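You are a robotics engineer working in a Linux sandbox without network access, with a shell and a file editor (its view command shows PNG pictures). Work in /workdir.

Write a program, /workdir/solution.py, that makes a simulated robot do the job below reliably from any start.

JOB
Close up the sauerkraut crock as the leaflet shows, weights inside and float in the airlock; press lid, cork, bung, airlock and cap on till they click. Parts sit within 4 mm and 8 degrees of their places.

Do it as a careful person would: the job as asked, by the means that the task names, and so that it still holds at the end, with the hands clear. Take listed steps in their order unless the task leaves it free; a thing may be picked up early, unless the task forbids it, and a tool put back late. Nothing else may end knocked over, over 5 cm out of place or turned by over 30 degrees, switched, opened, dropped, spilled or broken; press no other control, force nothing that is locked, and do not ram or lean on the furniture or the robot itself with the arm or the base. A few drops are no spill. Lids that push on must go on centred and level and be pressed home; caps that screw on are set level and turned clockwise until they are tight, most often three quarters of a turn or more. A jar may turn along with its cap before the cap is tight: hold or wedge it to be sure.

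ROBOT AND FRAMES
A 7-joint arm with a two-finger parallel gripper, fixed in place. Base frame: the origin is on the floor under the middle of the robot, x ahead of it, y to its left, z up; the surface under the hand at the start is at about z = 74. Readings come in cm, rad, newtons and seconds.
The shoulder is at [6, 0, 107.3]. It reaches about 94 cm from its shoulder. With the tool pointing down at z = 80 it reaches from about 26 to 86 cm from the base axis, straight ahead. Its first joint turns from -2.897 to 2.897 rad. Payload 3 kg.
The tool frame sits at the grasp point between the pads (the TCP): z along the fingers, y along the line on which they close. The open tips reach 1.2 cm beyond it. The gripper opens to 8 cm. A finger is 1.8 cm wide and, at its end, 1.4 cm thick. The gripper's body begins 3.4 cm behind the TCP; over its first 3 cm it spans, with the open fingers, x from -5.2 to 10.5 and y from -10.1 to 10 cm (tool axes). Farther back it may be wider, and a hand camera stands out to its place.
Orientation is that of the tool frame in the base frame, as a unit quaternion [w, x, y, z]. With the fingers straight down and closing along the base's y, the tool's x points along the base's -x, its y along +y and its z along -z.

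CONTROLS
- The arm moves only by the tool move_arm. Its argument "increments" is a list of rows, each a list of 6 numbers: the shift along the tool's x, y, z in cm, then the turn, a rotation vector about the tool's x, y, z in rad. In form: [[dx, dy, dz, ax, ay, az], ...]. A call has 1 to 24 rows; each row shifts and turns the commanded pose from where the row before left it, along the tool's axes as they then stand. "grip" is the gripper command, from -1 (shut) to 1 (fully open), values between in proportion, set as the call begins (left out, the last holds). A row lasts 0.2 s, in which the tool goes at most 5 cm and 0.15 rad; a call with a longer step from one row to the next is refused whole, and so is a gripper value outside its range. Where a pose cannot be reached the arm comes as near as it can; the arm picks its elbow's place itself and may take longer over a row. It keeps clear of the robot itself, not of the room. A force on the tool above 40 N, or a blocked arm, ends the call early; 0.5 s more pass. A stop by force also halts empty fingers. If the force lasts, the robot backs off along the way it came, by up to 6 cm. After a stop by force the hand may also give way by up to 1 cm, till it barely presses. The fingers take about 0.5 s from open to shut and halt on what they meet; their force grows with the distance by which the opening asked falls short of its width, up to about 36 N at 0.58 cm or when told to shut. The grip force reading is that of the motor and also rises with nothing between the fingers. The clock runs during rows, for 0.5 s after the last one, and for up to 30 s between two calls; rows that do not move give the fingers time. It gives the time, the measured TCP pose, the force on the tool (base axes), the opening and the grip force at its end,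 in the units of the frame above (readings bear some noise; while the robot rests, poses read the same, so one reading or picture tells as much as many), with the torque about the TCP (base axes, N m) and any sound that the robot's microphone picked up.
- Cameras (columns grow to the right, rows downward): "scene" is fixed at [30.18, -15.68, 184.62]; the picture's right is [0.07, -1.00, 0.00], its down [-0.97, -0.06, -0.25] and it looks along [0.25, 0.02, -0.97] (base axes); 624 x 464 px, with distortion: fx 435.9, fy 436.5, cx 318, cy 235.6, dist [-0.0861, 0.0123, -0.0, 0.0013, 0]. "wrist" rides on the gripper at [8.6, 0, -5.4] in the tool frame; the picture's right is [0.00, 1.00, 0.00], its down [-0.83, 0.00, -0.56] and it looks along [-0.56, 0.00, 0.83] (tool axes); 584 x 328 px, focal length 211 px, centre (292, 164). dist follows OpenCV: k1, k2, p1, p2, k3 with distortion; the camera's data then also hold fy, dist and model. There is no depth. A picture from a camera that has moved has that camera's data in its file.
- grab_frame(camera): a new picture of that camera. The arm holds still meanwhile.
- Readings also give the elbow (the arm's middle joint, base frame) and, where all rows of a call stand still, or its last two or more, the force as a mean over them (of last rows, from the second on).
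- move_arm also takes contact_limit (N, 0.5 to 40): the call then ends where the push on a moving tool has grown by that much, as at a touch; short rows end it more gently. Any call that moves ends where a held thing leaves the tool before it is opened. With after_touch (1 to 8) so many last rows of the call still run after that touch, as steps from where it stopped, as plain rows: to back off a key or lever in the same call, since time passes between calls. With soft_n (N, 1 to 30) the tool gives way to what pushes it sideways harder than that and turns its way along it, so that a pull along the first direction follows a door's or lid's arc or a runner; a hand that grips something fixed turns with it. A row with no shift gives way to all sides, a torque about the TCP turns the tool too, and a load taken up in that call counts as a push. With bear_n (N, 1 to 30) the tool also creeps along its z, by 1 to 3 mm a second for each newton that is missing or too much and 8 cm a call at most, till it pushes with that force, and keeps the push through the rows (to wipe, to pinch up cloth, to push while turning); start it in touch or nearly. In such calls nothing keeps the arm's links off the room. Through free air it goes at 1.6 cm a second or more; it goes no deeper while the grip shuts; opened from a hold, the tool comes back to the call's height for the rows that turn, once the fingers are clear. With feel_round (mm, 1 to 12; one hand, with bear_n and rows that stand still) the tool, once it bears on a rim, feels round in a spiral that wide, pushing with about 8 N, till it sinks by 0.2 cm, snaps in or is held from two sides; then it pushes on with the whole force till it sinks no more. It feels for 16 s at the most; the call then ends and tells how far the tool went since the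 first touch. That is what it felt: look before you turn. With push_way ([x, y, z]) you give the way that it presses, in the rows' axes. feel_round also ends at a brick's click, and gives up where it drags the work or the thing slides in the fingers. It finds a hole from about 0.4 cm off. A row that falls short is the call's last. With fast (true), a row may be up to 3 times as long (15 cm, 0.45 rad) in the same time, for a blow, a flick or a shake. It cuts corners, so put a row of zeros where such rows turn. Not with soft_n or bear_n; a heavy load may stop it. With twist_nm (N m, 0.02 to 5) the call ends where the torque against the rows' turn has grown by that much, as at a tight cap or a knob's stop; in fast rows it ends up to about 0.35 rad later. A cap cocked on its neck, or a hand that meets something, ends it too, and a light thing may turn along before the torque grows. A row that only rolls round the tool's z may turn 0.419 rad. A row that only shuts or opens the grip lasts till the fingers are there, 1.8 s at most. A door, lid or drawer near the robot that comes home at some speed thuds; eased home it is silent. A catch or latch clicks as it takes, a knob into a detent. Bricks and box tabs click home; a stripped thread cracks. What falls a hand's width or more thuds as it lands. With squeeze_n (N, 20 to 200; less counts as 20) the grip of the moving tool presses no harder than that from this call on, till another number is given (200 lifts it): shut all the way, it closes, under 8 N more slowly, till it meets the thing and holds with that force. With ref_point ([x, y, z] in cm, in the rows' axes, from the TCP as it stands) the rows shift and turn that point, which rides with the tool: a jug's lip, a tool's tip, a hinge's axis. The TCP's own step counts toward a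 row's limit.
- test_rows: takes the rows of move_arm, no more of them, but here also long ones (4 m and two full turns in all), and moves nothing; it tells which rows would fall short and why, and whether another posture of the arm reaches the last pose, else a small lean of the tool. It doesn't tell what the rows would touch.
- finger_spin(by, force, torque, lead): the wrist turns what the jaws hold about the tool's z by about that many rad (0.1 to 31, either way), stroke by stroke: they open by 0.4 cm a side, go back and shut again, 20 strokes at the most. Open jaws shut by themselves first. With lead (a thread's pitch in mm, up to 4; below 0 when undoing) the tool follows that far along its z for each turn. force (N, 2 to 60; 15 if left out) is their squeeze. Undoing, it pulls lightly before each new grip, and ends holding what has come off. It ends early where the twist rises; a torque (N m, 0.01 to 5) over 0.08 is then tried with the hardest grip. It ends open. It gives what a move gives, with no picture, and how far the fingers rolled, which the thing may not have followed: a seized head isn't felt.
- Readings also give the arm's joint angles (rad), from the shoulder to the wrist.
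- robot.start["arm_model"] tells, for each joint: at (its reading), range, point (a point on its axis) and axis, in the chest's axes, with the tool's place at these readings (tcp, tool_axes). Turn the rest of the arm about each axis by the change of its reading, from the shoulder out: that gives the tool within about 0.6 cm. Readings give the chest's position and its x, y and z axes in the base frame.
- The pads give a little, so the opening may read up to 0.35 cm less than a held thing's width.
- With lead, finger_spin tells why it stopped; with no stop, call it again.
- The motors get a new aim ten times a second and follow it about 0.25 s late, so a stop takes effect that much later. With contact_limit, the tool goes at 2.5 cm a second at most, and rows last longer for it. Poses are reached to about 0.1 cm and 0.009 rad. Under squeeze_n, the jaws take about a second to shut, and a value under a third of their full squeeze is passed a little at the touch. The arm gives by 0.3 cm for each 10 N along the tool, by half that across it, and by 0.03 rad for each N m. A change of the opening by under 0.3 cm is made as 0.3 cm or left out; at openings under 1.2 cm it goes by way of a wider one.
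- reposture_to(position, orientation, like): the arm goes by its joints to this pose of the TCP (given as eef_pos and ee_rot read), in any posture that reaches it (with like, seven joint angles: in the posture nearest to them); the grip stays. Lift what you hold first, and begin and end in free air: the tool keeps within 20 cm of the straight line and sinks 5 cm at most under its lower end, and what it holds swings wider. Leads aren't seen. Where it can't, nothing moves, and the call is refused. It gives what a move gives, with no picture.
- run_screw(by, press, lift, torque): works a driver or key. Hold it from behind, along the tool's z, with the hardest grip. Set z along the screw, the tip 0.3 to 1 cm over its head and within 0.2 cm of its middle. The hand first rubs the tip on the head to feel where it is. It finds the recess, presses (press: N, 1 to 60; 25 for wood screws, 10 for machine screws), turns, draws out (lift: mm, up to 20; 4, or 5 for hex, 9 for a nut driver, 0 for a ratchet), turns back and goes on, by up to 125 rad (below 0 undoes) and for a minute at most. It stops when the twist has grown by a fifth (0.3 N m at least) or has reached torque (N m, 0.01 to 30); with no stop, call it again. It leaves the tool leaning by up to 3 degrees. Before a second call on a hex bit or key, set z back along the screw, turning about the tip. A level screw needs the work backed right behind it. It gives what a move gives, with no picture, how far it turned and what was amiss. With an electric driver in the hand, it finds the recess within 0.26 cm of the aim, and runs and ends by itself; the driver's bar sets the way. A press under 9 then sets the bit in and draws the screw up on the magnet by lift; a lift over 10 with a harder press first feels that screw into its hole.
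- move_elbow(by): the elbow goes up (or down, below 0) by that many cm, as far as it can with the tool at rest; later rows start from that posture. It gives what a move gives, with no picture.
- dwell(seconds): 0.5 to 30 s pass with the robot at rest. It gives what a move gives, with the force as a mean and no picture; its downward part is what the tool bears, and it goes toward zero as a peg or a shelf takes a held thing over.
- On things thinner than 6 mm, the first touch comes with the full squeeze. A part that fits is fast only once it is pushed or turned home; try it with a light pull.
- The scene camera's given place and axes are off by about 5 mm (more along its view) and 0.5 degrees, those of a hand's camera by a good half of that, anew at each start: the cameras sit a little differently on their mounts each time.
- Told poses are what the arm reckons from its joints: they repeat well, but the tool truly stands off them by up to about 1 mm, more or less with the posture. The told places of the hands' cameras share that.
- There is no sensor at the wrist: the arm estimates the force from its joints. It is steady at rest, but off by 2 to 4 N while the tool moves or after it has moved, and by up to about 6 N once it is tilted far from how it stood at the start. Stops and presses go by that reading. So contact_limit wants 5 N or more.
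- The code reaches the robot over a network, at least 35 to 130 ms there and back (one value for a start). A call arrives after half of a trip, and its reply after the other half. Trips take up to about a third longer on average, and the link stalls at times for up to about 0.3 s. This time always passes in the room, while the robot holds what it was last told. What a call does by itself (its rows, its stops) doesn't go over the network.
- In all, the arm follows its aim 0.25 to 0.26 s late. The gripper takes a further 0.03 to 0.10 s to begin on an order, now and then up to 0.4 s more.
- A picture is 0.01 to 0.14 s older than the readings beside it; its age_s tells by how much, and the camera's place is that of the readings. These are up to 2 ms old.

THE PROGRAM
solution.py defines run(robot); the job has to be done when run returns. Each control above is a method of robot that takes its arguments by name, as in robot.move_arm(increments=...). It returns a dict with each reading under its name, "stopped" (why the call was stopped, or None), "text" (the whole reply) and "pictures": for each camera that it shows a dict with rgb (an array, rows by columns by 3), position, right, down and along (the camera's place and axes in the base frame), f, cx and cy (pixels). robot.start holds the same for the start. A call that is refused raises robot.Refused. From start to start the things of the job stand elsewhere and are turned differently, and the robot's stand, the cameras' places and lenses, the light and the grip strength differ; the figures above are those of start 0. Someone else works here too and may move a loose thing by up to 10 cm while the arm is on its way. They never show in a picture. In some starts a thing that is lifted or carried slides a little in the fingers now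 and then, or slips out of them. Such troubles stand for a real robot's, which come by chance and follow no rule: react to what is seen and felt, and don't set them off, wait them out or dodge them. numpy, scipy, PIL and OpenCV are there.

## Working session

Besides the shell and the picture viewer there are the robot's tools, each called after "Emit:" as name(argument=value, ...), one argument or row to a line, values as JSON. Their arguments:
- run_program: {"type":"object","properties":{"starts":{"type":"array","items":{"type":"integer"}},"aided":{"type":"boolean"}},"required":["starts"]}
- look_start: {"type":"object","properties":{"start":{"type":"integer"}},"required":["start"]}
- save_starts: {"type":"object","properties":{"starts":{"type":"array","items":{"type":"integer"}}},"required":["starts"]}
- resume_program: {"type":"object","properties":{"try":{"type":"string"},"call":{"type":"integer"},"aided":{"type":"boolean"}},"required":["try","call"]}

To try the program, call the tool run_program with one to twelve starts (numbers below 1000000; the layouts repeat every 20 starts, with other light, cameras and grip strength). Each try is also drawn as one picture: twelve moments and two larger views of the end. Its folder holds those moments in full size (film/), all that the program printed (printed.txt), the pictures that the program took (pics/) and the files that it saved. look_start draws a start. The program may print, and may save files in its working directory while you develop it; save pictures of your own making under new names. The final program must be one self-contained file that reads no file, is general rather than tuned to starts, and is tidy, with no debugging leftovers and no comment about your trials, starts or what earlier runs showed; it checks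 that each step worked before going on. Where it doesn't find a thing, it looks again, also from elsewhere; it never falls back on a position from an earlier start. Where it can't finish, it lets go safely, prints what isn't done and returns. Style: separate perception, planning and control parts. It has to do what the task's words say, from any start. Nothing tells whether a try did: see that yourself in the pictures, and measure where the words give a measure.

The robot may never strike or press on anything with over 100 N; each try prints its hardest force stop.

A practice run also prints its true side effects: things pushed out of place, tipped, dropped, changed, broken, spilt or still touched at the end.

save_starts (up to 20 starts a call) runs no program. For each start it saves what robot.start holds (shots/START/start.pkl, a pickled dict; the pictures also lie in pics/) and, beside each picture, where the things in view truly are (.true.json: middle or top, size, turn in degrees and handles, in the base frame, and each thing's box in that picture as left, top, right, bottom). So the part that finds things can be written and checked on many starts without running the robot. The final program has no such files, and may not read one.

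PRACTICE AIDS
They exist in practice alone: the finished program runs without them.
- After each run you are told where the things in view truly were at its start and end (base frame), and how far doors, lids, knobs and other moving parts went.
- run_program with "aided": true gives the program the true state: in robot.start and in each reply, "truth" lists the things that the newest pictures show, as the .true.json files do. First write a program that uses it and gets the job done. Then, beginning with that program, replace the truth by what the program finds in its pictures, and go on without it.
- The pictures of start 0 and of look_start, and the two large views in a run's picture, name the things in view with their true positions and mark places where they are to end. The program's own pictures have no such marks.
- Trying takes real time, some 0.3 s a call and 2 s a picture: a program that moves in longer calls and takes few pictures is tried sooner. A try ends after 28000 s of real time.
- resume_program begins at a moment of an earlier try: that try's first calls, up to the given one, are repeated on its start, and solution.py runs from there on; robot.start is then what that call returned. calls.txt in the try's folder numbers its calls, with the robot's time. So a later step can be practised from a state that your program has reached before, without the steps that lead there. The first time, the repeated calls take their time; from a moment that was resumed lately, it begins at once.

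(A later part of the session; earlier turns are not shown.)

View /workdir/runs/030_start35/film.png

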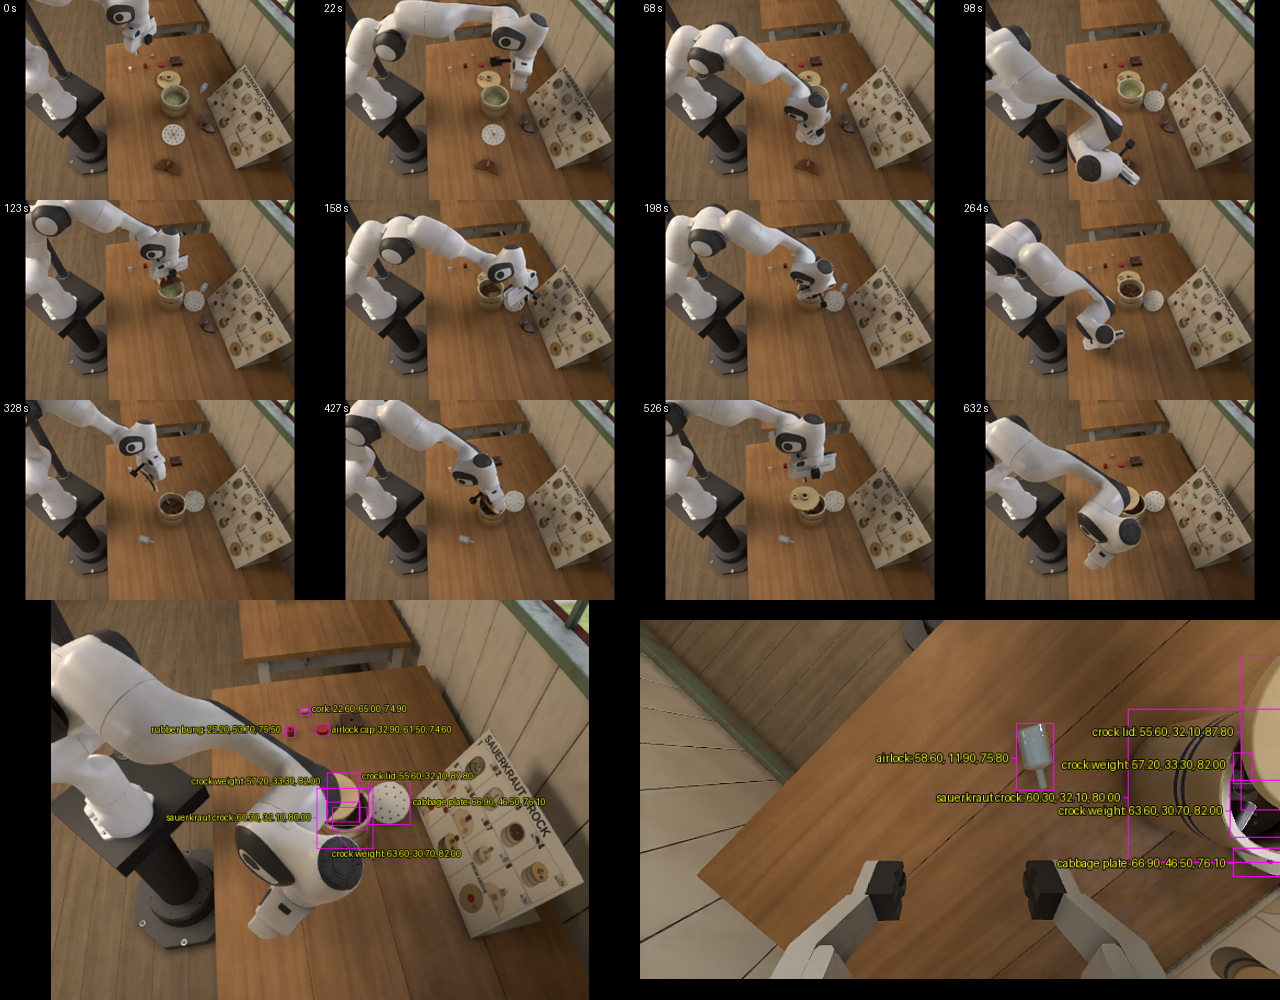

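```bash
cd /workdir/dev && ./tr 030_start35 30 64 all | cut -c1-260
```

```text
30 . repo 0 p [68.67 23.36 92.41] F [-4. 0. -0.] w 1.47 
32 pic 9
32 < locate plate True err [-0.06 -0.03 0. ] tilt 0.0/0 yaw 0/27.0 sup [0.78] n [206]
32 > check_neighbours plate
32 < picks plate [0.19 0.24 0.26]
32 < direct_pick plate 1.2 [0. -0.]
32 > take plate
33 . move 1 {'grip': -0.05} p [68.68 23.28 92.39] F [-5. -0. -0.] w 3.78 
34 . repo 0 p [67.61 22.79 90.84] F [-2. -1. -1.] w 3.78 
35 . move 6 p [67.62 22.78 83.11] F [-1. 0. 1.] w 3.78 
37 pic 10
37 < locate plate True err [-0.07 0.02 0. ] tilt 0.0/0 yaw -0/27.0 sup [0.77 0.8 ] n [206, 349]
38 . move 11 {'contact_limit': 8} p [67.66 22.74 77.85] F [-3. 1. -0.] w 3.78 
39 . move 5 {'contact_limit': 8} p [67.64 22.81 77.17] F [-2. 2. 0.] w 3.78 
40 . move 1 {'grip': -1.0, 'squeeze_n': 200} p [67.63 22.82 77.16] F [-2. 2. 1.] w 1.77 
41 . move 4 p [67.6 22.81 78.67] F [-1. -2. -4.] w 1.77 
42 . move 5 p [67.6 22.74 83.18] F [-2. -1. -1.] w 1.77 
43 . move 2 p [67.56 22.73 84.16] F [-3. 0. -2.] w 1.77 
43 > insert plate
43 > line_up plate
45 pic 11
45 < follow_load None held [-0.03 0.01 3.27] err [-0.01 0.04 -0.1 ] tilt 0.7/0 yaw -0/27.0 sup 0.80
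46 . repo 0 p [58.93 37.38 92.83] F [6. -2. -3.] w 1.65 
47 . move 2 p [58.75 37.45 91.91] F [7. -1. 0.] w 1.65 
49 pic 12
49 < follow_load None held [-0.05 0.03 3.33] err [-2.33 0.15 -0.07] tilt 0.6/77 yaw 15/74.0 sup -0.05
49 < locate crock False err [4.4 -2.82 0. ] tilt 0.0/0 yaw -0/-37.0 sup [-0.02] n [306]
50 . move 1 p [58.42 37.58 93.68] F [-2. 2. -1.] w 1.65 
50 > watch_crock
51 . repo 0 p [57.83 38.16 92.56] F [-1. -1. -1.] w 1.65 
53 pic 13
53 < locate crock False err [4.5 -2.82 0. ] tilt 0.0/0 yaw -0/-37.0 sup [-0.06] n [264]
54 . repo 0 p [52.38 18.66 94.38] F [-2. -1. -2.] w 1.65 
56 pic 14
56 < locate crock False err [4.5 -2.82 0. ] tilt 0.0/0 yaw -0/-37.0 sup [-0.03] n [303]
56 < locate crock True err [0.02 0.05 -0.07] tilt 0.0/0 yaw -0/-37.0 sup [0.6] n [264]
56 < trace_crock True
58 pic 15
58 < follow_load None held [0.02 0.05 3.3 ] err [-1.77 1.41 1.03] tilt 24.9/53 yaw -17/26.0 sup 0.00
59 . repo 0 p [54.58 37.09 93.31] F [-4. 5. -2.] w 0.0 STOP thing left the tool; the commanded pose is ['heard: thud']
59 !! Setback it slipped out of the fingers
59 !! Setback it slipped out of the fingers
59 !! Setback it slipped out of the fingers
59 > recover plate
60 . move 1 p [54.91 36.54 95.37] F [-2. 1. -3.] w 0.0 
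60 > inspect plate
61 . repo 0 p [56.51 39.24 92.89] F [-3. 1. 2.] w 0.0 
63 pic 16
63 < locate crock True err [0. -0.03 -0.09] tilt 0.0/0 yaw -0/-37.0 sup [0.73] n [471]
63 < locate_on_seat plate True err [-12.76 -6.12 6.67] tilt 0.3/146 yaw 10/-115.0 off [-0.17 0.1 0.36] sup [0.57] n [242]
64 . move 1 p [56.46 39.24 94.93] F [-2. -1. -2.] w 0.0 
64 > fit plate
64 > secure plate
64 > inspect plate
```

```bash
cd /workdir && wc -l src/*.py && cat src/60_job.py
```

```text
  112 src/00_head.py
  155 src/10_shapes.py
  160 src/15_parts.py
   42 src/17_hand.py
  158 src/20_view.py
  104 src/25_fit.py
  160 src/30_find.py
  129 src/35_scene.py
   88 src/40_kin.py
  116 src/42_grasps.py
  283 src/45_plan.py
   33 src/47_hole.py
  106 src/50_arm.py
  394 src/60_job.py
 2040 total
# ======================================================================================
# The job
# ======================================================================================

ATTEMPTS = 10
TOUCHES = 12
PRESS_FORCE = 30

# Camera stations round the shoulder: distance, azimuth in degrees, height over the table, pitch.
FIRST_ROUND = ([(46, azimuth, 39, -0.45) for azimuth in (40, 62, 84)]
               + [(63, azimuth, 39, -0.2) for azimuth in range(88, -50, -19)]
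               + [(46, azimuth, 39, -0.45) for azimuth in (-38, -12, 14)])
SECOND_ROUND = ([(36, azimuth, 34, -0.55) for azimuth in range(-45, 100, 24)]
                + [(54, azimuth, 30, -0.45) for azimuth in range(92, -55, -18)]
                + [(70, azimuth, 36, -0.1) for azimuth in range(-40, 95, 15)])


class Job:
    """The leaflet's steps, each checked before the next begins."""

    def __init__(self, robot):
        self.arm, self.kin = Arm(robot), Kinematics(robot.start)
        self.scene = Scene(self.kin.shoulder)
        self.planner = Planner(self.kin, self.arm.camera, self.scene)
        self.scene.things["scene camera"] = Thing("camera", pose(robot.start["pictures"]["scene"]["position"]))
        rgb = robot.start["pictures"]["wrist"]["rgb"]
        self.first_view = View(self.arm.camera, self.arm.tool, self.arm.opening, rgb)
        self.part = self.taken = None

    # ---- getting about and looking

    def go_to(self, posture):
        for q in self.planner.route(self.arm.posture, posture, self.arm.opening):
            if not self.arm.swing(self.kin.forward(q[None])[0][0], q):
                raise Setback("the arm met something on its way")

    def rise(self):
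        """Lifts the hand to where it passes over the things."""
        self.arm.move(self.planner.raised(self.arm.tool, self.scene.load))

    def tour(self, stations, views):
        """Adds a view from each station that lies safely over the table as far as it is known."""
        for out, azimuth, height, pitch in stations:
            posture = self.planner.station(out, azimuth * DEG, height, pitch, self.arm.opening)
            if posture is not None:
                self.go_to(posture)
                views.append(self.arm.look())
                self.scene.map_table(views)
        return views

    def survey(self):
        """Calibrates the camera, and finds the table and the things on it."""
        self.scene.map_table([self.first_view])
        self.arm.open(1.5)
        views = self.tour(FIRST_ROUND, [self.first_view])
        calibrate(self.arm.camera, views)
        self.scene.search(SEARCH_ORDER, views)
        missing = [name for name in SEARCH_ORDER if name not in self.scene.things]
        if missing:
            self.scene.search(missing, self.tour(SECOND_ROUND, views))

    def views_of(self, name, thing, distances):
        """Looks at a thing from one side after another, and yields the views so far."""
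        views = []
        for distance in distances:
            postures = (self.planner.viewpoint(name, thing, distance + farther, self.arm.opening, self.arm.posture,
                                               [view.eye for view in views]) for farther in (0, 8, 16))
            posture = next((each for each in postures if each is not None), None)
            if posture is not None:
                self.go_to(posture)
                views.append(self.arm.look())
                yield views

    def watch_crock(self):
        for views in self.views_of("crock", self.scene.things["crock"], (20, 30, 34, 38)):
            if self.scene.locate("crock", views[-1:]) or (len(views) > 1 and self.scene.trace_crock(views[-1:])):
                return
        raise Setback("the crock is not to be seen")

    def seek(self, name, last_seen):
        """Finds a part again: round where it was last seen, then all over the table."""
        self.scene.things.pop(name, None)
        views = []
        for views in self.views_of(name, last_seen, (32, 32, 32) if last_seen else ()):
            self.scene.search([name], views, last_seen.middle)
            if name in self.scene.things:
                return
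        for stations in (FIRST_ROUND, SECOND_ROUND):
            self.rise()
            self.scene.search([name], self.tour(stations, views))
            if name in self.scene.things:
                return
        raise Impasse(f"the {name} is nowhere to be seen")

    def watch(self, name):
        """A close view that bears out a part's pose, and those of the things round it."""
        doubted = []
        for _ in range(5):
            if name not in self.scene.things:
                self.seek(name, None)
            thing = self.scene.things[name]
            for views in self.views_of(name, thing, (24, 20)):
                if self.scene.locate(name, views[-1:]):
                    self.check_neighbours(name, views[-1])
                    return views[-1]
            if any(norm(thing.middle - earlier.middle) < 2 for earlier in doubted):
                self.scene.mirages.append(thing)
            doubted.append(thing)
            self.seek(name, thing)
        raise Setback("it is not where it seemed to be")

    def check_neighbours(self, name, view):
        """Follows the things beside a part that are no longer where they were."""
        for other, thing in list(self.scene.things.items()):
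            near = norm((thing.middle - self.scene.things[name].middle)[:2]) < 28
            if (other in SEARCH_ORDER and other != name and near
                    and view.share_shown(thing, self.scene.others(other)) > 0.8
                    and support(thing, [view], self.scene.others(other)) < 0.5 * FAIR_SUPPORT[thing.kind]):
                if other == "crock":
                    self.scene.trace_crock([view])
                elif not self.scene.locate(other, [view]):
                    self.scene.search([other], [view], thing.middle)

    # ---- taking parts

    def take(self, name, pick, view):
        """Grasps and lifts a part that the view has shown."""
        arm, scene, planned = self.arm, self.scene, self.scene.things[name]
        arm.open(pick.grasp.opening)
        self.go_to(pick.way.posture)
        if not arm.move(pick.way.hover, 1.5):
            raise Setback("the hand met something over it")
        close = arm.look()
        if close.share_shown(planned, scene.others(name)) > 0.3 and not scene.locate(name, [view, close], 0.5):
            raise Setback("it has moved")
        correction = scene.things[name].pose @ inv(planned.pose)
        if angle_between(scene.things[name].pose[:3, 2], planned.pose[:3, 2]) > 0.3:
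            raise Setback("it lies the other way round")
        goal = correction @ pick.way.goal
        arm.move(between(goal, correction @ pick.way.hover, 0.12), 0.5, contact_limit=8)
        arm.move(goal, 0.15, contact_limit=8)
        if apart(arm.tool, goal)[0] > 0.6:
            arm.move(correction @ pick.way.hover, 1.0)
            raise Setback("the fingers could not get to it")
        arm.grasp(gently=name in SMALL)
        if not -0.7 < arm.opening - pick.grasp.width < (0.5 if pick.grasp.style else 2.5):
            arm.open(pick.grasp.opening)
            arm.move(correction @ pick.way.hover, 1.0)
            raise Setback("the fingers missed it")
        held = inv(arm.tool) @ goal @ pick.grasp.held
        scene.load = Thing(kind_of(name), shifted(held, (pick.grasp.held[1, 3] - held[1, 3]) * Y))
        self.taken = scene.things.pop(name)
        arm.shift(1.5 * Z, 0.4)
        arm.move(shifted(pick.way.hover, max(arm.tool[2, 3] - pick.way.hover[2, 3], 0) * Z), 1.0)
        arm.move(self.planner.carrying(arm.tool, arm.opening), 1.0)

    def let_go(self, name, opening):
        """Opens the jaws and draws them up and off the part."""
        self.scene.things[name], self.scene.load = self.scene.load.moved(self.arm.tool), None
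        self.arm.open(opening)
        self.arm.shift(3 * Z, 0.8)
        self.rise()

    def lay_down(self, name, way, opening):
        self.go_to(way.posture)
        self.arm.move(way.hover, 1.5)
        self.arm.touch_down(2.3)
        self.let_go(name, opening)
        self.scene.things[name] = self.scene.things[name].at_rest(TABLE)

    def park(self, name, view, picks):
        """Moves a part to a free spot within easy reach."""
        plan = self.planner.parking(name, picks)
        if plan is None:
            raise Setback("the hand can't get at it")
        pick, way = plan
        self.take(name, pick, view)
        self.lay_down(name, way, pick.grasp.opening)

    def roll(self, name, way, end):
        """Rolls a lying part a little way with the fingertips."""
        self.arm.open(0.0)
        self.go_to(way.posture)
        self.arm.move(way.hover, 1.0)
        self.arm.move(way.goal, 0.15, contact_limit=12)
        self.arm.move(end, 0.25, contact_limit=20)
        self.arm.shift(2.5 * Z, 0.5)
        self.rise()
        self.scene.things[name] = self.scene.things[name].moved(pose((end - way.goal)[:3, 3] / 2))

    def size_up(self, name):
        """A close view of a part and the picks for it. One that is hard to reach is first rolled nearer."""
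        for rolled in range(6):
            view = self.watch(name)
            picks = self.planner.picks(name, self.scene.things[name], self.arm.posture)
            is_in_reach = picks and picks[0].cost < 5 + rolled
            stroke = None if is_in_reach else self.planner.stroke(name, self.arm.posture)
            if stroke is None:
                return view, picks
            self.roll(name, *stroke)
        raise Setback("it doesn't roll nearer")

    def fetch(self, name):
        """Takes a part in a grip in which it can be fitted, by way of a better spot if need be."""
        for parked in range(3):
            view, picks = self.size_up(name)
            direct = self.planner.direct_pick(name, picks)
            if direct and (parked or direct.cost < picks[0].cost + 5):
                return self.take(name, direct, view)
            self.park(name, view, picks)
        raise Setback("it can't be gripped as it has to be fitted")

    # ---- fitting parts

    def line_up(self, name):
        """Brings the part in the hand to just over its rim; tells how it is turned on its seat."""
        arm, scene = self.arm, self.scene
        for _ in range(3):
            scene.follow_load(arm.look())
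            way, spin = self.planner.fitting(name, scene.load, arm.opening, arm.posture)
            if not np.isfinite(way.cost):
                raise Setback("the hand can't bring it to its place in this grip")
            sight = Sight(arm.camera, way.hover, arm.opening)
            blind = len(seen_edges(scene.things["crock"], sight, [scene.load.moved(way.hover)])[0]) < 80
            if blind:
                self.watch_crock()
            self.go_to(way.posture)
            for height in (entry_depth(name) + 2.5, entry_depth(name) + 0.8):
                arm.move(self.hand_over_seat(name, spin, height), 1.0)
                view = arm.look()
                scene.follow_load(view)
                if not blind and not scene.locate("crock", [view], 0.4):
                    self.rise()
                    self.watch_crock()
                    break
            else:
                return spin
        raise Setback("the crock doesn't stay put")

    def hand_over_seat(self, name, spin, height):
        return shifted(self.scene.seat(name, spin), (FALLS.get(name, 0.0) + height) * Z) @ inv(self.scene.load.pose)

    def height_left(self, name):
        """How far the part in the hand still has to go down."""
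        foot = self.scene.load.moved(self.arm.tool).pose
        return foot[2, 3] - self.scene.seat(name)[2, 3] - FALLS.get(name, 0.0)

    def feel_for_hole(self, name, spin):
        """Lowers the part in the hand gently, at one spot after another, till it goes in; tells whether it did."""
        arm, seat = self.arm, self.hand_over_seat(name, spin, 0.0)
        hole = Hole(*FUNNELS[kind_of(name)], entry_depth(name))
        for _ in range(TOUCHES):
            aim = shifted(seat, hole.likeliest())
            arm.move(shifted(aim, (hole.rim + 0.25) * Z), 0.2)
            arm.move(shifted(aim, max(hole.rim - 1.5, 0.0 if name in FALLS else -0.5) * Z), 0.08, contact_limit=6)
            if hole.note_touch(arm.tool[:3, 3] - seat[:3, 3]) or arm.has_clicked:
                return True
            arm.shift((hole.rim + 0.25 - hole.touches[-1][2]) * Z, 0.3)
        return False

    def send_home(self, name):
        """Takes a part that has entered its hole the rest of the way; tells whether it may be let go.
        The cork turns over in the pads when it is pushed, so the fingertips press it afterwards."""
        if name in CLICKS:
            if name != "cork":
                self.arm.grasp()
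                self.arm.press(PRESS_FORCE)
            return True
        self.arm.touch_down(self.height_left(name) + (0.0 if name in FALLS else 0.6))
        return self.height_left(name) < 0.9

    def insert(self, name):
        for _ in range(3):
            if self.feel_for_hole(name, self.line_up(name)) and self.send_home(name):
                return
            self.arm.shift((entry_depth(name) + 1 - self.height_left(name)) * Z, 0.5)
            self.rise()
            self.watch_crock()
        raise Setback("it doesn't go in")

    def thumb_press(self, name):
        """Presses a part that sits loose in its place with the fingertips."""
        opening = {"lid": 2.0, "airlock": 1.6}.get(name, 0.0)
        way = self.planner.thumb_press(name, opening, self.arm.posture)
        if np.isfinite(way.cost):
            self.arm.open(opening)
            self.go_to(way.posture)
            self.arm.move(way.hover, 1.0)
            if self.arm.touch_down(2.5):
                self.arm.press(PRESS_FORCE)
            self.arm.shift(3 * Z, 0.8)
            self.rise()

    def inspect(self, name):
        """Looks at a part that was let go in its place, and finds it again if it isn't there."""
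        scene, seen = self.scene, False
        for views in self.views_of(name, scene.things[name], (18, 22)):
            if name != "lid":
                scene.locate("crock", views)
            seen = scene.locate_on_seat(name, views)
            if seen and scene.is_placed(name, 1.0, 1 + (name in FALLS)):
                return
        if not seen and not self.arm.has_clicked:
            self.seek(name, scene.things[name].at_rest(TABLE))

    def secure(self, name):
        """Whether a part is in its place, and has clicked if it should; presses on it if need be."""
        self.inspect(name)
        if name not in CLICKS:
            return self.scene.is_placed(name, 0.7, 1 + (name in FALLS))
        for _ in range(2):
            if not self.arm.has_clicked and self.scene.is_placed(name, 1.0, 3):
                self.thumb_press(name)
                self.inspect(name)
        return self.arm.has_clicked

    def fit(self, name):
        """One step of the leaflet."""
        for again in range(3):
            if again or not self.scene.is_placed(name, 1.0):
                self.fetch(name)
                self.insert(name)
                self.let_go(name, self.arm.opening + SLACK)
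                self.scene.things[name] = self.scene.things[name].moved(pose(-FALLS.get(name, 0.0) * Z))
            if self.secure(name):
                self.arm.has_clicked = False
                return self.scene.note_fitted(name)
            print(f"The {name} doesn't sit right.")
        raise Setback("it won't sit in its place")

    def clear_way(self, name):
        self.park(name, *self.size_up(name))

    # ---- setbacks

    def recover(self, name):
        """Lays down what the hand still holds, or finds what has fallen from it."""
        arm, scene = self.arm, self.scene
        if scene.load and arm.holds:
            self.rise()
            for way, _ in self.planner.lay_downs(name, scene.load, self.taken, arm.opening + SLACK, arm.posture):
                return self.lay_down(name, way, arm.opening + SLACK)
            raise Impasse(f"there is no room to lay the {name} down")
        if scene.load:
            fallen = scene.things[name] = scene.load.moved(arm.tool)
            scene.load = None
            self.rise()
            if norm((fallen.middle - scene.things["crock"].middle)[:2]) < 8:
                scene.things[name] = Thing(fallen.kind, scene.nearest_seat(name))
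                self.inspect(name)
            else:
                self.seek(name, fallen.at_rest(TABLE))
        self.rise()

    def persist(self, step, name):
        """Does a step with a part, anew after each setback; tells whether it was done."""
        self.part = name
        for again in range(ATTEMPTS):
            try:
                if again:
                    self.recover(name)
                step(name)
                return True
            except Setback as setback:
                print(f"The {name}: {setback}.")
        return False

    def give_up(self):
        """Leaves the hand empty and clear of things."""
        with contextlib.suppress(Setback, Impasse):
            self.recover(self.part)
        with contextlib.suppress(Setback):
            if self.scene.load:
                self.arm.touch_down(self.arm.tool[2, 3] - TABLE)
                self.let_go(self.part, self.arm.opening + SLACK)

    def run(self):
        names = list(SEATS)
        try:
            self.survey()
            for index, name in enumerate(names):
                for later in names[index + 1:] if name in CLICKS else ():
                    if later in self.scene.things and self.planner.gets_harder(later, self.arm.posture):
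                        self.persist(self.clear_way, later)
                if not self.persist(self.fit, name):
                    raise Impasse(f"the {name} could not be fitted")
            print("The crock is closed.")
        except (Setback, Impasse) as reason:
            self.give_up()
            print(f"Stopped: {reason}. Not fitted: {', '.join(names[len(self.scene.fitted):])}.")


def run(robot):
    Job(robot).run()
```

```bash
cd /workdir && cat src/00_head.py src/15_parts.py src/35_scene.py
```

```text
"""Close a sauerkraut crock: plate, two weights, lid, cork, bung, airlock, float, cap.

Sections: geometry, part models, perception, planning, control, job.
Lengths are in cm, angles in rad; a pose is a 4 x 4 matrix in the base frame.
"""
import collections
import contextlib
import copy
import functools
import itertools

import cv2
import numpy as np
from scipy import ndimage
from scipy.spatial import cKDTree
from scipy.spatial.transform import Rotation

# ======================================================================================
# Geometry
# ======================================================================================

X, Y, Z = np.eye(3)
DEG = np.pi / 180
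norm = np.linalg.norm


def unit(v):
    v = np.asarray(v, float)
    return v / (norm(v, axis=-1, keepdims=True) + 1e-12)


def rot(v):
    return cv2.Rodrigues(np.array(v, float))[0]


def rotvec(R):
    return Rotation.from_matrix(R).as_rotvec()


def pose(p=(0, 0, 0), R=None):
    T = np.eye(4)
    T[:3, 3] = p
    if R is not None:
        T[:3, :3] = R
    return T


def inv(T):
    return pose(-T[:3, :3].T @ T[:3, 3], T[:3, :3].T)


def apply(T, points):
    return np.asarray(points, float) @ T[:3, :3].T + T[:3, 3]


def shifted(T, by):
    return pose(T[:3, 3] + by, T[:3, :3])


def between(A, B, share):
    """The pose that lies the given share of the way from A to B."""
    turn = rotvec(A[:3, :3].T @ B[:3, :3])
    return pose(A[:3, 3] + share * (B[:3, 3] - A[:3, 3]), A[:3, :3] @ rot(share * turn))


def apart(A, B):
    """Distance and angle between two poses."""
    return norm(A[:3, 3] - B[:3, 3]), norm(rotvec(A[:3, :3].T @ B[:3, :3]))


def heading(v):
    return float(np.arctan2(v[1], v[0]))


def level(angle):
    """The horizontal unit vector with that heading."""
    return np.array([np.cos(angle), np.sin(angle), 0.0])


def wrap(angle):
    return (angle + np.pi) % (2 * np.pi) - np.pi


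def angle_between(a, b):
    return float(np.arccos(np.clip(unit(a) @ unit(b), -1, 1)))


def turn_onto(a, b):
    """The smallest rotation that takes direction a to direction b."""
    return rot(unit(np.cross(a, b)) * angle_between(a, b))


def tool_axes(yaw, pitch=0.0, roll=0.0):
    """Fingers down with the camera behind them along the heading yaw; pitch swings them forward."""
    return rot(yaw * Z) @ rot(-pitch * Y) @ rot(roll * X) @ np.diag([-1.0, 1.0, -1.0])


def box_corners(xs, ys, zs):
    return np.array(list(itertools.product(xs, ys, zs)), float)


def displacement(change, axes, pivot):
    """The motion that shifts along the axes and turns about the pivot by six numbers."""
    R = rot(axes @ change[3:])
    return pose(pivot + axes @ change[:3] - R @ pivot, R)


def grid(*ranges):
    """Offsets from (half width, step) for x, y and z."""
    return box_corners(*(step * np.arange(-round(half / step), round(half / step) + 1) for half, step in ranges))


CORK_HOLE = (4.9, 0.0)

SHAPES = {
    "crock": Shape(Lathe([(0, 0), (7.2, 0), (7.35, 12), (6.4, 12), (6.4, 6.5), (0, 6.5)],
                         rims=[(7.2, 0), (7.35, 12), (6.4, 12), (6.4, 6.5)], sides=[((7.2, 0), (7.35, 12))])),
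    "plate": Shape(Lathe([(0, 0), (6.1, 0), (6.1, 0.6), (0.9, 0.6), (0.9, 4.2), (0, 4.2)],
                         rims=[(6.1, 0), (6.1, 0.6), (0.9, 4.2)], sides=[((0.9, 0.6), (0.9, 4.2))])),
    "weight": Shape(Prism(half_disc(6.0, 1.2, 0.25), 0, 1.6, corners=(0, 39, 40, 49)),
                    Prism(rectangle(-0.6, 0.6, 1.7, 4.9), 1.6, 3.2, corners=range(4), foot=False)),
    "lid": Shape(Lathe([(0, 0), (6.3, 0), (6.3, 0.8), (7.6, 0.8), (7.6, 1.6), (0, 1.6)],
                       rims=[(7.6, 0.8), (7.6, 1.6)]),
                 collar(2.2, 1.22, 1.6, 3.6, 1.6), collar(1.4, 0.89, 1.6, 2.8, 1.6, CORK_HOLE)),
    "cork": Shape(Lathe([(0, 0), (0.72, 0), (0.82, 0.3), (1.0, 2.68), (0, 2.68)],
                        rims=[(0.72, 0), (1.0, 2.68)], sides=[((0.82, 0.3), (1.03, 2.55))])),
    "bung": Shape(plug(1.1, 1.3, 2.9, bore=0.5)),
    "airlock": Shape(Lathe([(0, 0), (0.45, 0), (0.45, 2.8), (1.8, 3.05), (1.8, 8), (1.55, 8), (1.55, 4), (0, 4)],
                           rims=[(0.45, 0), (1.8, 3.05), (1.8, 8)],
                           sides=[((0.45, 0), (0.45, 2.8)), ((1.8, 3.05), (1.8, 8))])),
    "float": Shape(plug(1.1, 1.1, 3.0)),
    "cap": Shape(plug(2.15, 2.15, 1.3)),
    "stand": Shape(Prism(rectangle(-3.5, 3.5, -3.5, 3.5), 0, 2.6, corners=range(4))),
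    "camera": Shape(Lathe([(0, -8), (8, -8), (8, 8), (0, 8)], rims=[]), step=2.0),
    "leaflet": Shape(Prism([(-9.65, 0), (9.65, 0), (5.45, 26.5)], -21, 21, corners=(0, 2)), step=1.0),
}

# The cups that are open at the foot: their inner and outer radius.
MOUTHS = {"cap": (1.87, 2.15), "float": (0.78, 1.1)}

# Each part's colour against the table's: brightness, red over green, green over blue (logarithms).
TINTS = {"crock": (0.2, -0.33, -0.08), "plate": (0.67, -0.33, -0.29), "weight": (-0.45, 0.1, -0.05),
         "lid": (0.5, -0.19, -0.08), "cork": (0.2, -0.05, 0.01), "bung": (-0.4, 0.67, -0.04),
         "airlock": (0.35, -0.38, -0.3), "float": (0.72, -0.33, -0.29), "cap": (-0.15, 0.97, -0.24),
         "stand": (-0.45, 0.03, -0.12)}


def lying(kind, slope, height):
    """A round part on its side, its top toward x and its middle at that height over the origin."""
    R = rot((np.pi / 2 - slope) * Y)
    return pose(height * Z - R @ SHAPES[kind].middle, R)


def standing(kind):
    return pose(-SHAPES[kind].middle * [1, 1, 0])


def on_head(kind):
    return pose(SHAPES[kind].height * Z, rot(np.pi * Y))


# The ways in which each kind can rest on a table at height 0, the usual one first.
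LYING = {"cork": lying("cork", 5 * DEG, 0.93), "bung": lying("bung", 4 * DEG, 1.2), "float": lying("float", 0, 1.1),
         "airlock": lying("airlock", 0, 1.8), "cap": lying("cap", 0, 2.15)}
RESTS = {kind: [standing(kind)] for kind in SHAPES}
RESTS["leaflet"] = [pose(R=rot(np.pi / 2 * X))]
RESTS.update({kind: [LYING[kind], standing(kind), on_head(kind)] for kind in ("cork", "airlock")})
RESTS.update({kind: [standing(kind), LYING[kind], on_head(kind)] for kind in ("bung", "float", "cap")})
ROUND = {"crock", "plate", "cork", "bung", "airlock", "float", "cap"}


class Thing:
    """A part of some kind at a pose."""

    def __init__(self, kind, at, shape=None):
        self.kind, self.shape, self.pose = kind, shape or SHAPES[kind], at
        self.middle = apply(at, self.shape.middle)

    def moved(self, motion):
        return Thing(self.kind, motion @ self.pose, self.shape)

    def turned(self, angle, axis=Z):
        return self.moved(displacement(np.r_[0, 0, 0, angle * axis], np.eye(3), self.middle))

    def end_for_end(self):
        return self.turned(np.pi, Z if self.lies else X)

    @property
    def points(self):
        return apply(self.pose, self.shape.points)

    def samples(self, count):
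        return apply(self.pose, self.shape.points[::max(1, len(self.shape.points) // count)])

    @property
    def lies(self):
        return abs(self.pose[2, 2]) < 0.5

    @property
    def is_upturned(self):
        return self.pose[2, 2] <= -0.5

    @property
    def has_heading(self):
        return self.kind not in ROUND or self.lies

    def at_rest(self, height):
        """The thing as it would most nearly rest on a surface at that height."""
        rest = min(RESTS[self.kind], key=lambda each: abs(each[2, 2] - self.pose[2, 2]))
        way = 2 if abs(rest[2, 2]) < 0.5 else 0
        turn = rot((heading(self.pose[:3, way]) - heading(rest[:3, way])) * Z)
        return Thing(self.kind, pose((*self.middle[:2], height), turn) @ rest)

    def hides(self, points, eye):
        back = inv(self.pose)
        return self.shape.hides(apply(back, points), apply(back, eye))

    def edges(self, eye, step):
        points, tangents = self.shape.edges(apply(inv(self.pose), eye), step)
        return apply(self.pose, points), tangents @ self.pose[:3, :3].T


class Assembly:
    """Things that act as one shape. Only the firm ones lend it their edges."""

    def __init__(self, firm, loose):
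        self.firm, self.members = firm, firm + loose
        self.points = np.vstack([member.points for member in self.members])
        self.middle, self.height = firm[-1].middle * Z, self.points[:, 2].max()
        self.reach = max(member.shape.reach for member in firm)

    def hides(self, points, eye):
        return np.any([member.hides(points, eye) for member in self.members], axis=0)

    def edges(self, eye, step):
        points, tangents = joined(member.edges(eye, step) for member in self.firm)
        seen = ~self.hides(points, eye)
        return points[seen], tangents[seen]


# The leaflet's steps in their order, with each part's place in the crock's frame.
SEATS = {"plate": pose(6.4 * Z), "first weight": pose(6.9 * Z), "second weight": pose(6.9 * Z, rot(np.pi * Z)),
         "lid": pose(11.2 * Z), "cork": pose((*CORK_HOLE, 13.05)), "bung": pose(13.35 * Z),
         "airlock": pose(14.5 * Z), "float": pose(18.6 * Z), "cap": pose(21.65 * Z)}
# The height of the rim that each kind has to pass; the float falls the rest of its way from the airlock's.
RIMS = {"plate": 12.0, "weight": 12.0, "lid": 12.0, "cork": 14.0, "bung": 14.8, "airlock": 16.25, "float": 22.5,
        "cap": 22.5}
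FALLS = {"float": 2.1}
CLICKS = {"lid", "cork", "bung", "airlock", "cap"}
SMALL = {"cork", "bung", "airlock", "float", "cap"}
SETS_HEADING = {"first weight", "lid"}


def kind_of(name):
    return name.split()[-1]


def entry_depth(name):
    """How far a part's foot goes down past its rim before it is let go."""
    return RIMS[kind_of(name)] - SEATS[name][2, 3] - FALLS.get(name, 0.0)


def crock_with(names, at):
    """The crock at that pose with the named parts fitted."""
    parts = {name: Thing(kind_of(name), SEATS[name]) for name in names}
    crock = Thing("crock", np.eye(4))
    if "lid" in parts:
        return Thing("closed crock", at, Assembly([parts[name] for name in names if name in CLICKS], [crock]))
    if list(parts)[-1] == "first weight":
        return Thing("half-weighted crock", at, Assembly([parts["first weight"], crock], [parts["plate"]]))
    return Thing("crock", at, Assembly([crock], list(parts.values())))



SEARCH_ORDER = ["crock", "lid", "plate", "stand", "first weight", "second weight", "airlock", "cap", "bung", "float",
                "cork"]
SHIFT_ALLOWED, TURN_ALLOWED = 0.33, 6.5 * DEG  # a little less than the job allows


class Scene:
    """What is known of the table, of the things on it and of the part in the hand."""

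    def __init__(self, shoulder):
        self.shoulder = shoulder
        self.things, self.fitted, self.mirages = {}, [], []
        self.table = self.hue = self.load = None

    def others(self, *names):
        return [thing for name, thing in self.things.items() if name not in names]

    def in_the_way(self, name, tool):
        """Whatever may hide the named thing from a hand at that pose."""
        return self.others(name) + ([self.load.moved(tool)] if self.load else [])

    def seat(self, name, spin=0.0):
        return self.things["crock"].pose @ SEATS[name] @ pose(R=rot(spin * Z))

    def nearest_seat(self, name):
        """A part's place, turned as the part is wherever that is free."""
        spin = heading((inv(self.seat(name)) @ self.things[name].pose)[:3, 0])
        return self.seat(name, 0.0 if name == "second weight" else spin)

    def is_placed(self, name, height, leeway=1):
        """Whether a part is within leeway times the tolerances of its place, and within that height of it."""
        if name not in self.things:
            return False
        offset = inv(self.nearest_seat(name)) @ self.things[name].pose
        middle = SHAPES[kind_of(name)].middle
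        shift = apply(offset, middle) - middle
        return (norm(shift[:2]) < leeway * SHIFT_ALLOWED and abs(shift[2]) < height
                and norm(rotvec(offset[:3, :3])) < leeway * TURN_ALLOWED)

    def note_fitted(self, name):
        """Counts a part as one with the crock from now on."""
        crock = self.things["crock"].pose
        if name in SETS_HEADING and name in self.things:
            crock = self.nearest_seat(name) @ inv(SEATS[name])
            crock = shifted(crock, (self.things[name].pose[:3, 3] - crock[:3, 3]) * [1, 1, 0] * (name == "lid"))
        self.fitted = self.fitted + [name]
        self.things.pop(name, None)
        self.things["crock"] = crock_with(self.fitted, crock)

    def foreseen(self, name):
        """The scene as it will be when that part's turn comes."""
        later = copy.copy(self)
        later.things = dict(self.things)
        for earlier in list(SEATS)[len(self.fitted):list(SEATS).index(name)]:
            later.things.pop(earlier, None)
            later.note_fitted(earlier)
        return later

    def whole_table(self, views):
        return TopView(views, self.hue, self.shoulder + (35, 15, 0), 85)

    def map_table(self, views):
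        """Takes the table's colour and outline from the views."""
        self.hue = table_hue(views)
        table = find_table(self.whole_table(views))
        self.table = table if self.table is None else hull_of(np.vstack([self.table, table]))

    def search(self, names, views, around=None):
        """Looks in the views for the named things, all over the table or round a place."""
        top = self.whole_table(views) if around is None else TopView(views, self.hue, around, 24)
        if around is None and "leaflet" not in self.things:
            leaflet = find_leaflet(top, self.shoulder)
            if leaflet:
                self.things["leaflet"] = leaflet
        for name in sorted(names, key=SEARCH_ORDER.index):
            allowed = (depth_within(self.table, top.cells) > 1) & (norm(top.cells - self.shoulder, axis=2) < 108)
            for other in self.others(name, "scene camera"):
                allowed &= depth_within(hull_of(other.points), top.cells) < 0
            for mirage in self.mirages:
                if mirage.kind == kind_of(name):
                    allowed &= norm((top.cells - mirage.middle)[..., :2], axis=2) > 2
            thing = find(kind_of(name), top, self.others(name), allowed)
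            if thing:
                self.things[name] = thing

    def locate(self, name, views, shift=1.0):
        """Corrects a thing's pose by the views, if they show it within shift of there."""
        known, others = self.things[name], self.in_the_way(name, views[-1].tool)
        thing, fit = match(known, views, others, shift, min(0.9 / known.shape.reach, 0.35))
        if name == "crock":
            thing = likelier(refine(known, views, others, UNMOVED), thing, views, others)
        else:
            fit -= tint_fine(thing, views, others, self.hue)
        if min(fit, support(thing, views[-1:], others) + 0.1) < FAIR_SUPPORT[thing.kind]:
            return False
        self.things[name] = thing
        return True

    def trace_crock(self, views):
        """Finds the crock, with whatever is on it, where it may have been pushed to."""
        crock, others = self.things["crock"], self.in_the_way("crock", views[-1].tool)
        self.things["crock"] = scan(scan(crock, views, others, 12, 0), views, others, 0.5, np.pi * crock.has_heading)
        if not self.locate("crock", views):
            self.things["crock"] = crock
        return self.things["crock"] is not crock

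    def follow_load(self, view):
        """Corrects the pose of the part in the hand, which may have slid out along its axis or, if it is held
        from the side, across it. No slide is sought along the line of sight, since none would show."""
        thing, axes, others = self.load.moved(view.tool), view.tool[:3, :3], self.others()
        along = thing.pose[:3, 2]
        out = along if abs(axes[:, 2] @ along) > 0.66 else unit(axes[:, 2] - along * (axes[:, 2] @ along))
        slid = scan(thing, [view], others, 0.9, 0, np.c_[out, 0 * X, Z])
        kept, slid = (refine(each, [view], others, IN_HAND, axes) for each in (thing, slid))
        self.load = likelier(kept, slid, [view], others).moved(inv(view.tool))

    def locate_on_seat(self, name, views):
        """Corrects the pose of a part that was let go in its place, if the views show it there."""
        known, others = self.things[name], self.others(name)
        sunk = known.moved(pose((self.seat(name)[2, 3] - known.pose[2, 3]) * Z))
        thing = refine(known, views, others, ON_SEAT)
        for guess in (known, sunk):
            found = refine(scan(guess, views, others, 0.6, 0.15 * known.has_heading), views, others, ON_SEAT)
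            thing = likelier(thing, found, views, others)
        if support(thing, views, others) < 0.8 * FAIR_SUPPORT[thing.kind]:
            return False
        self.things[name] = thing
        return True
```

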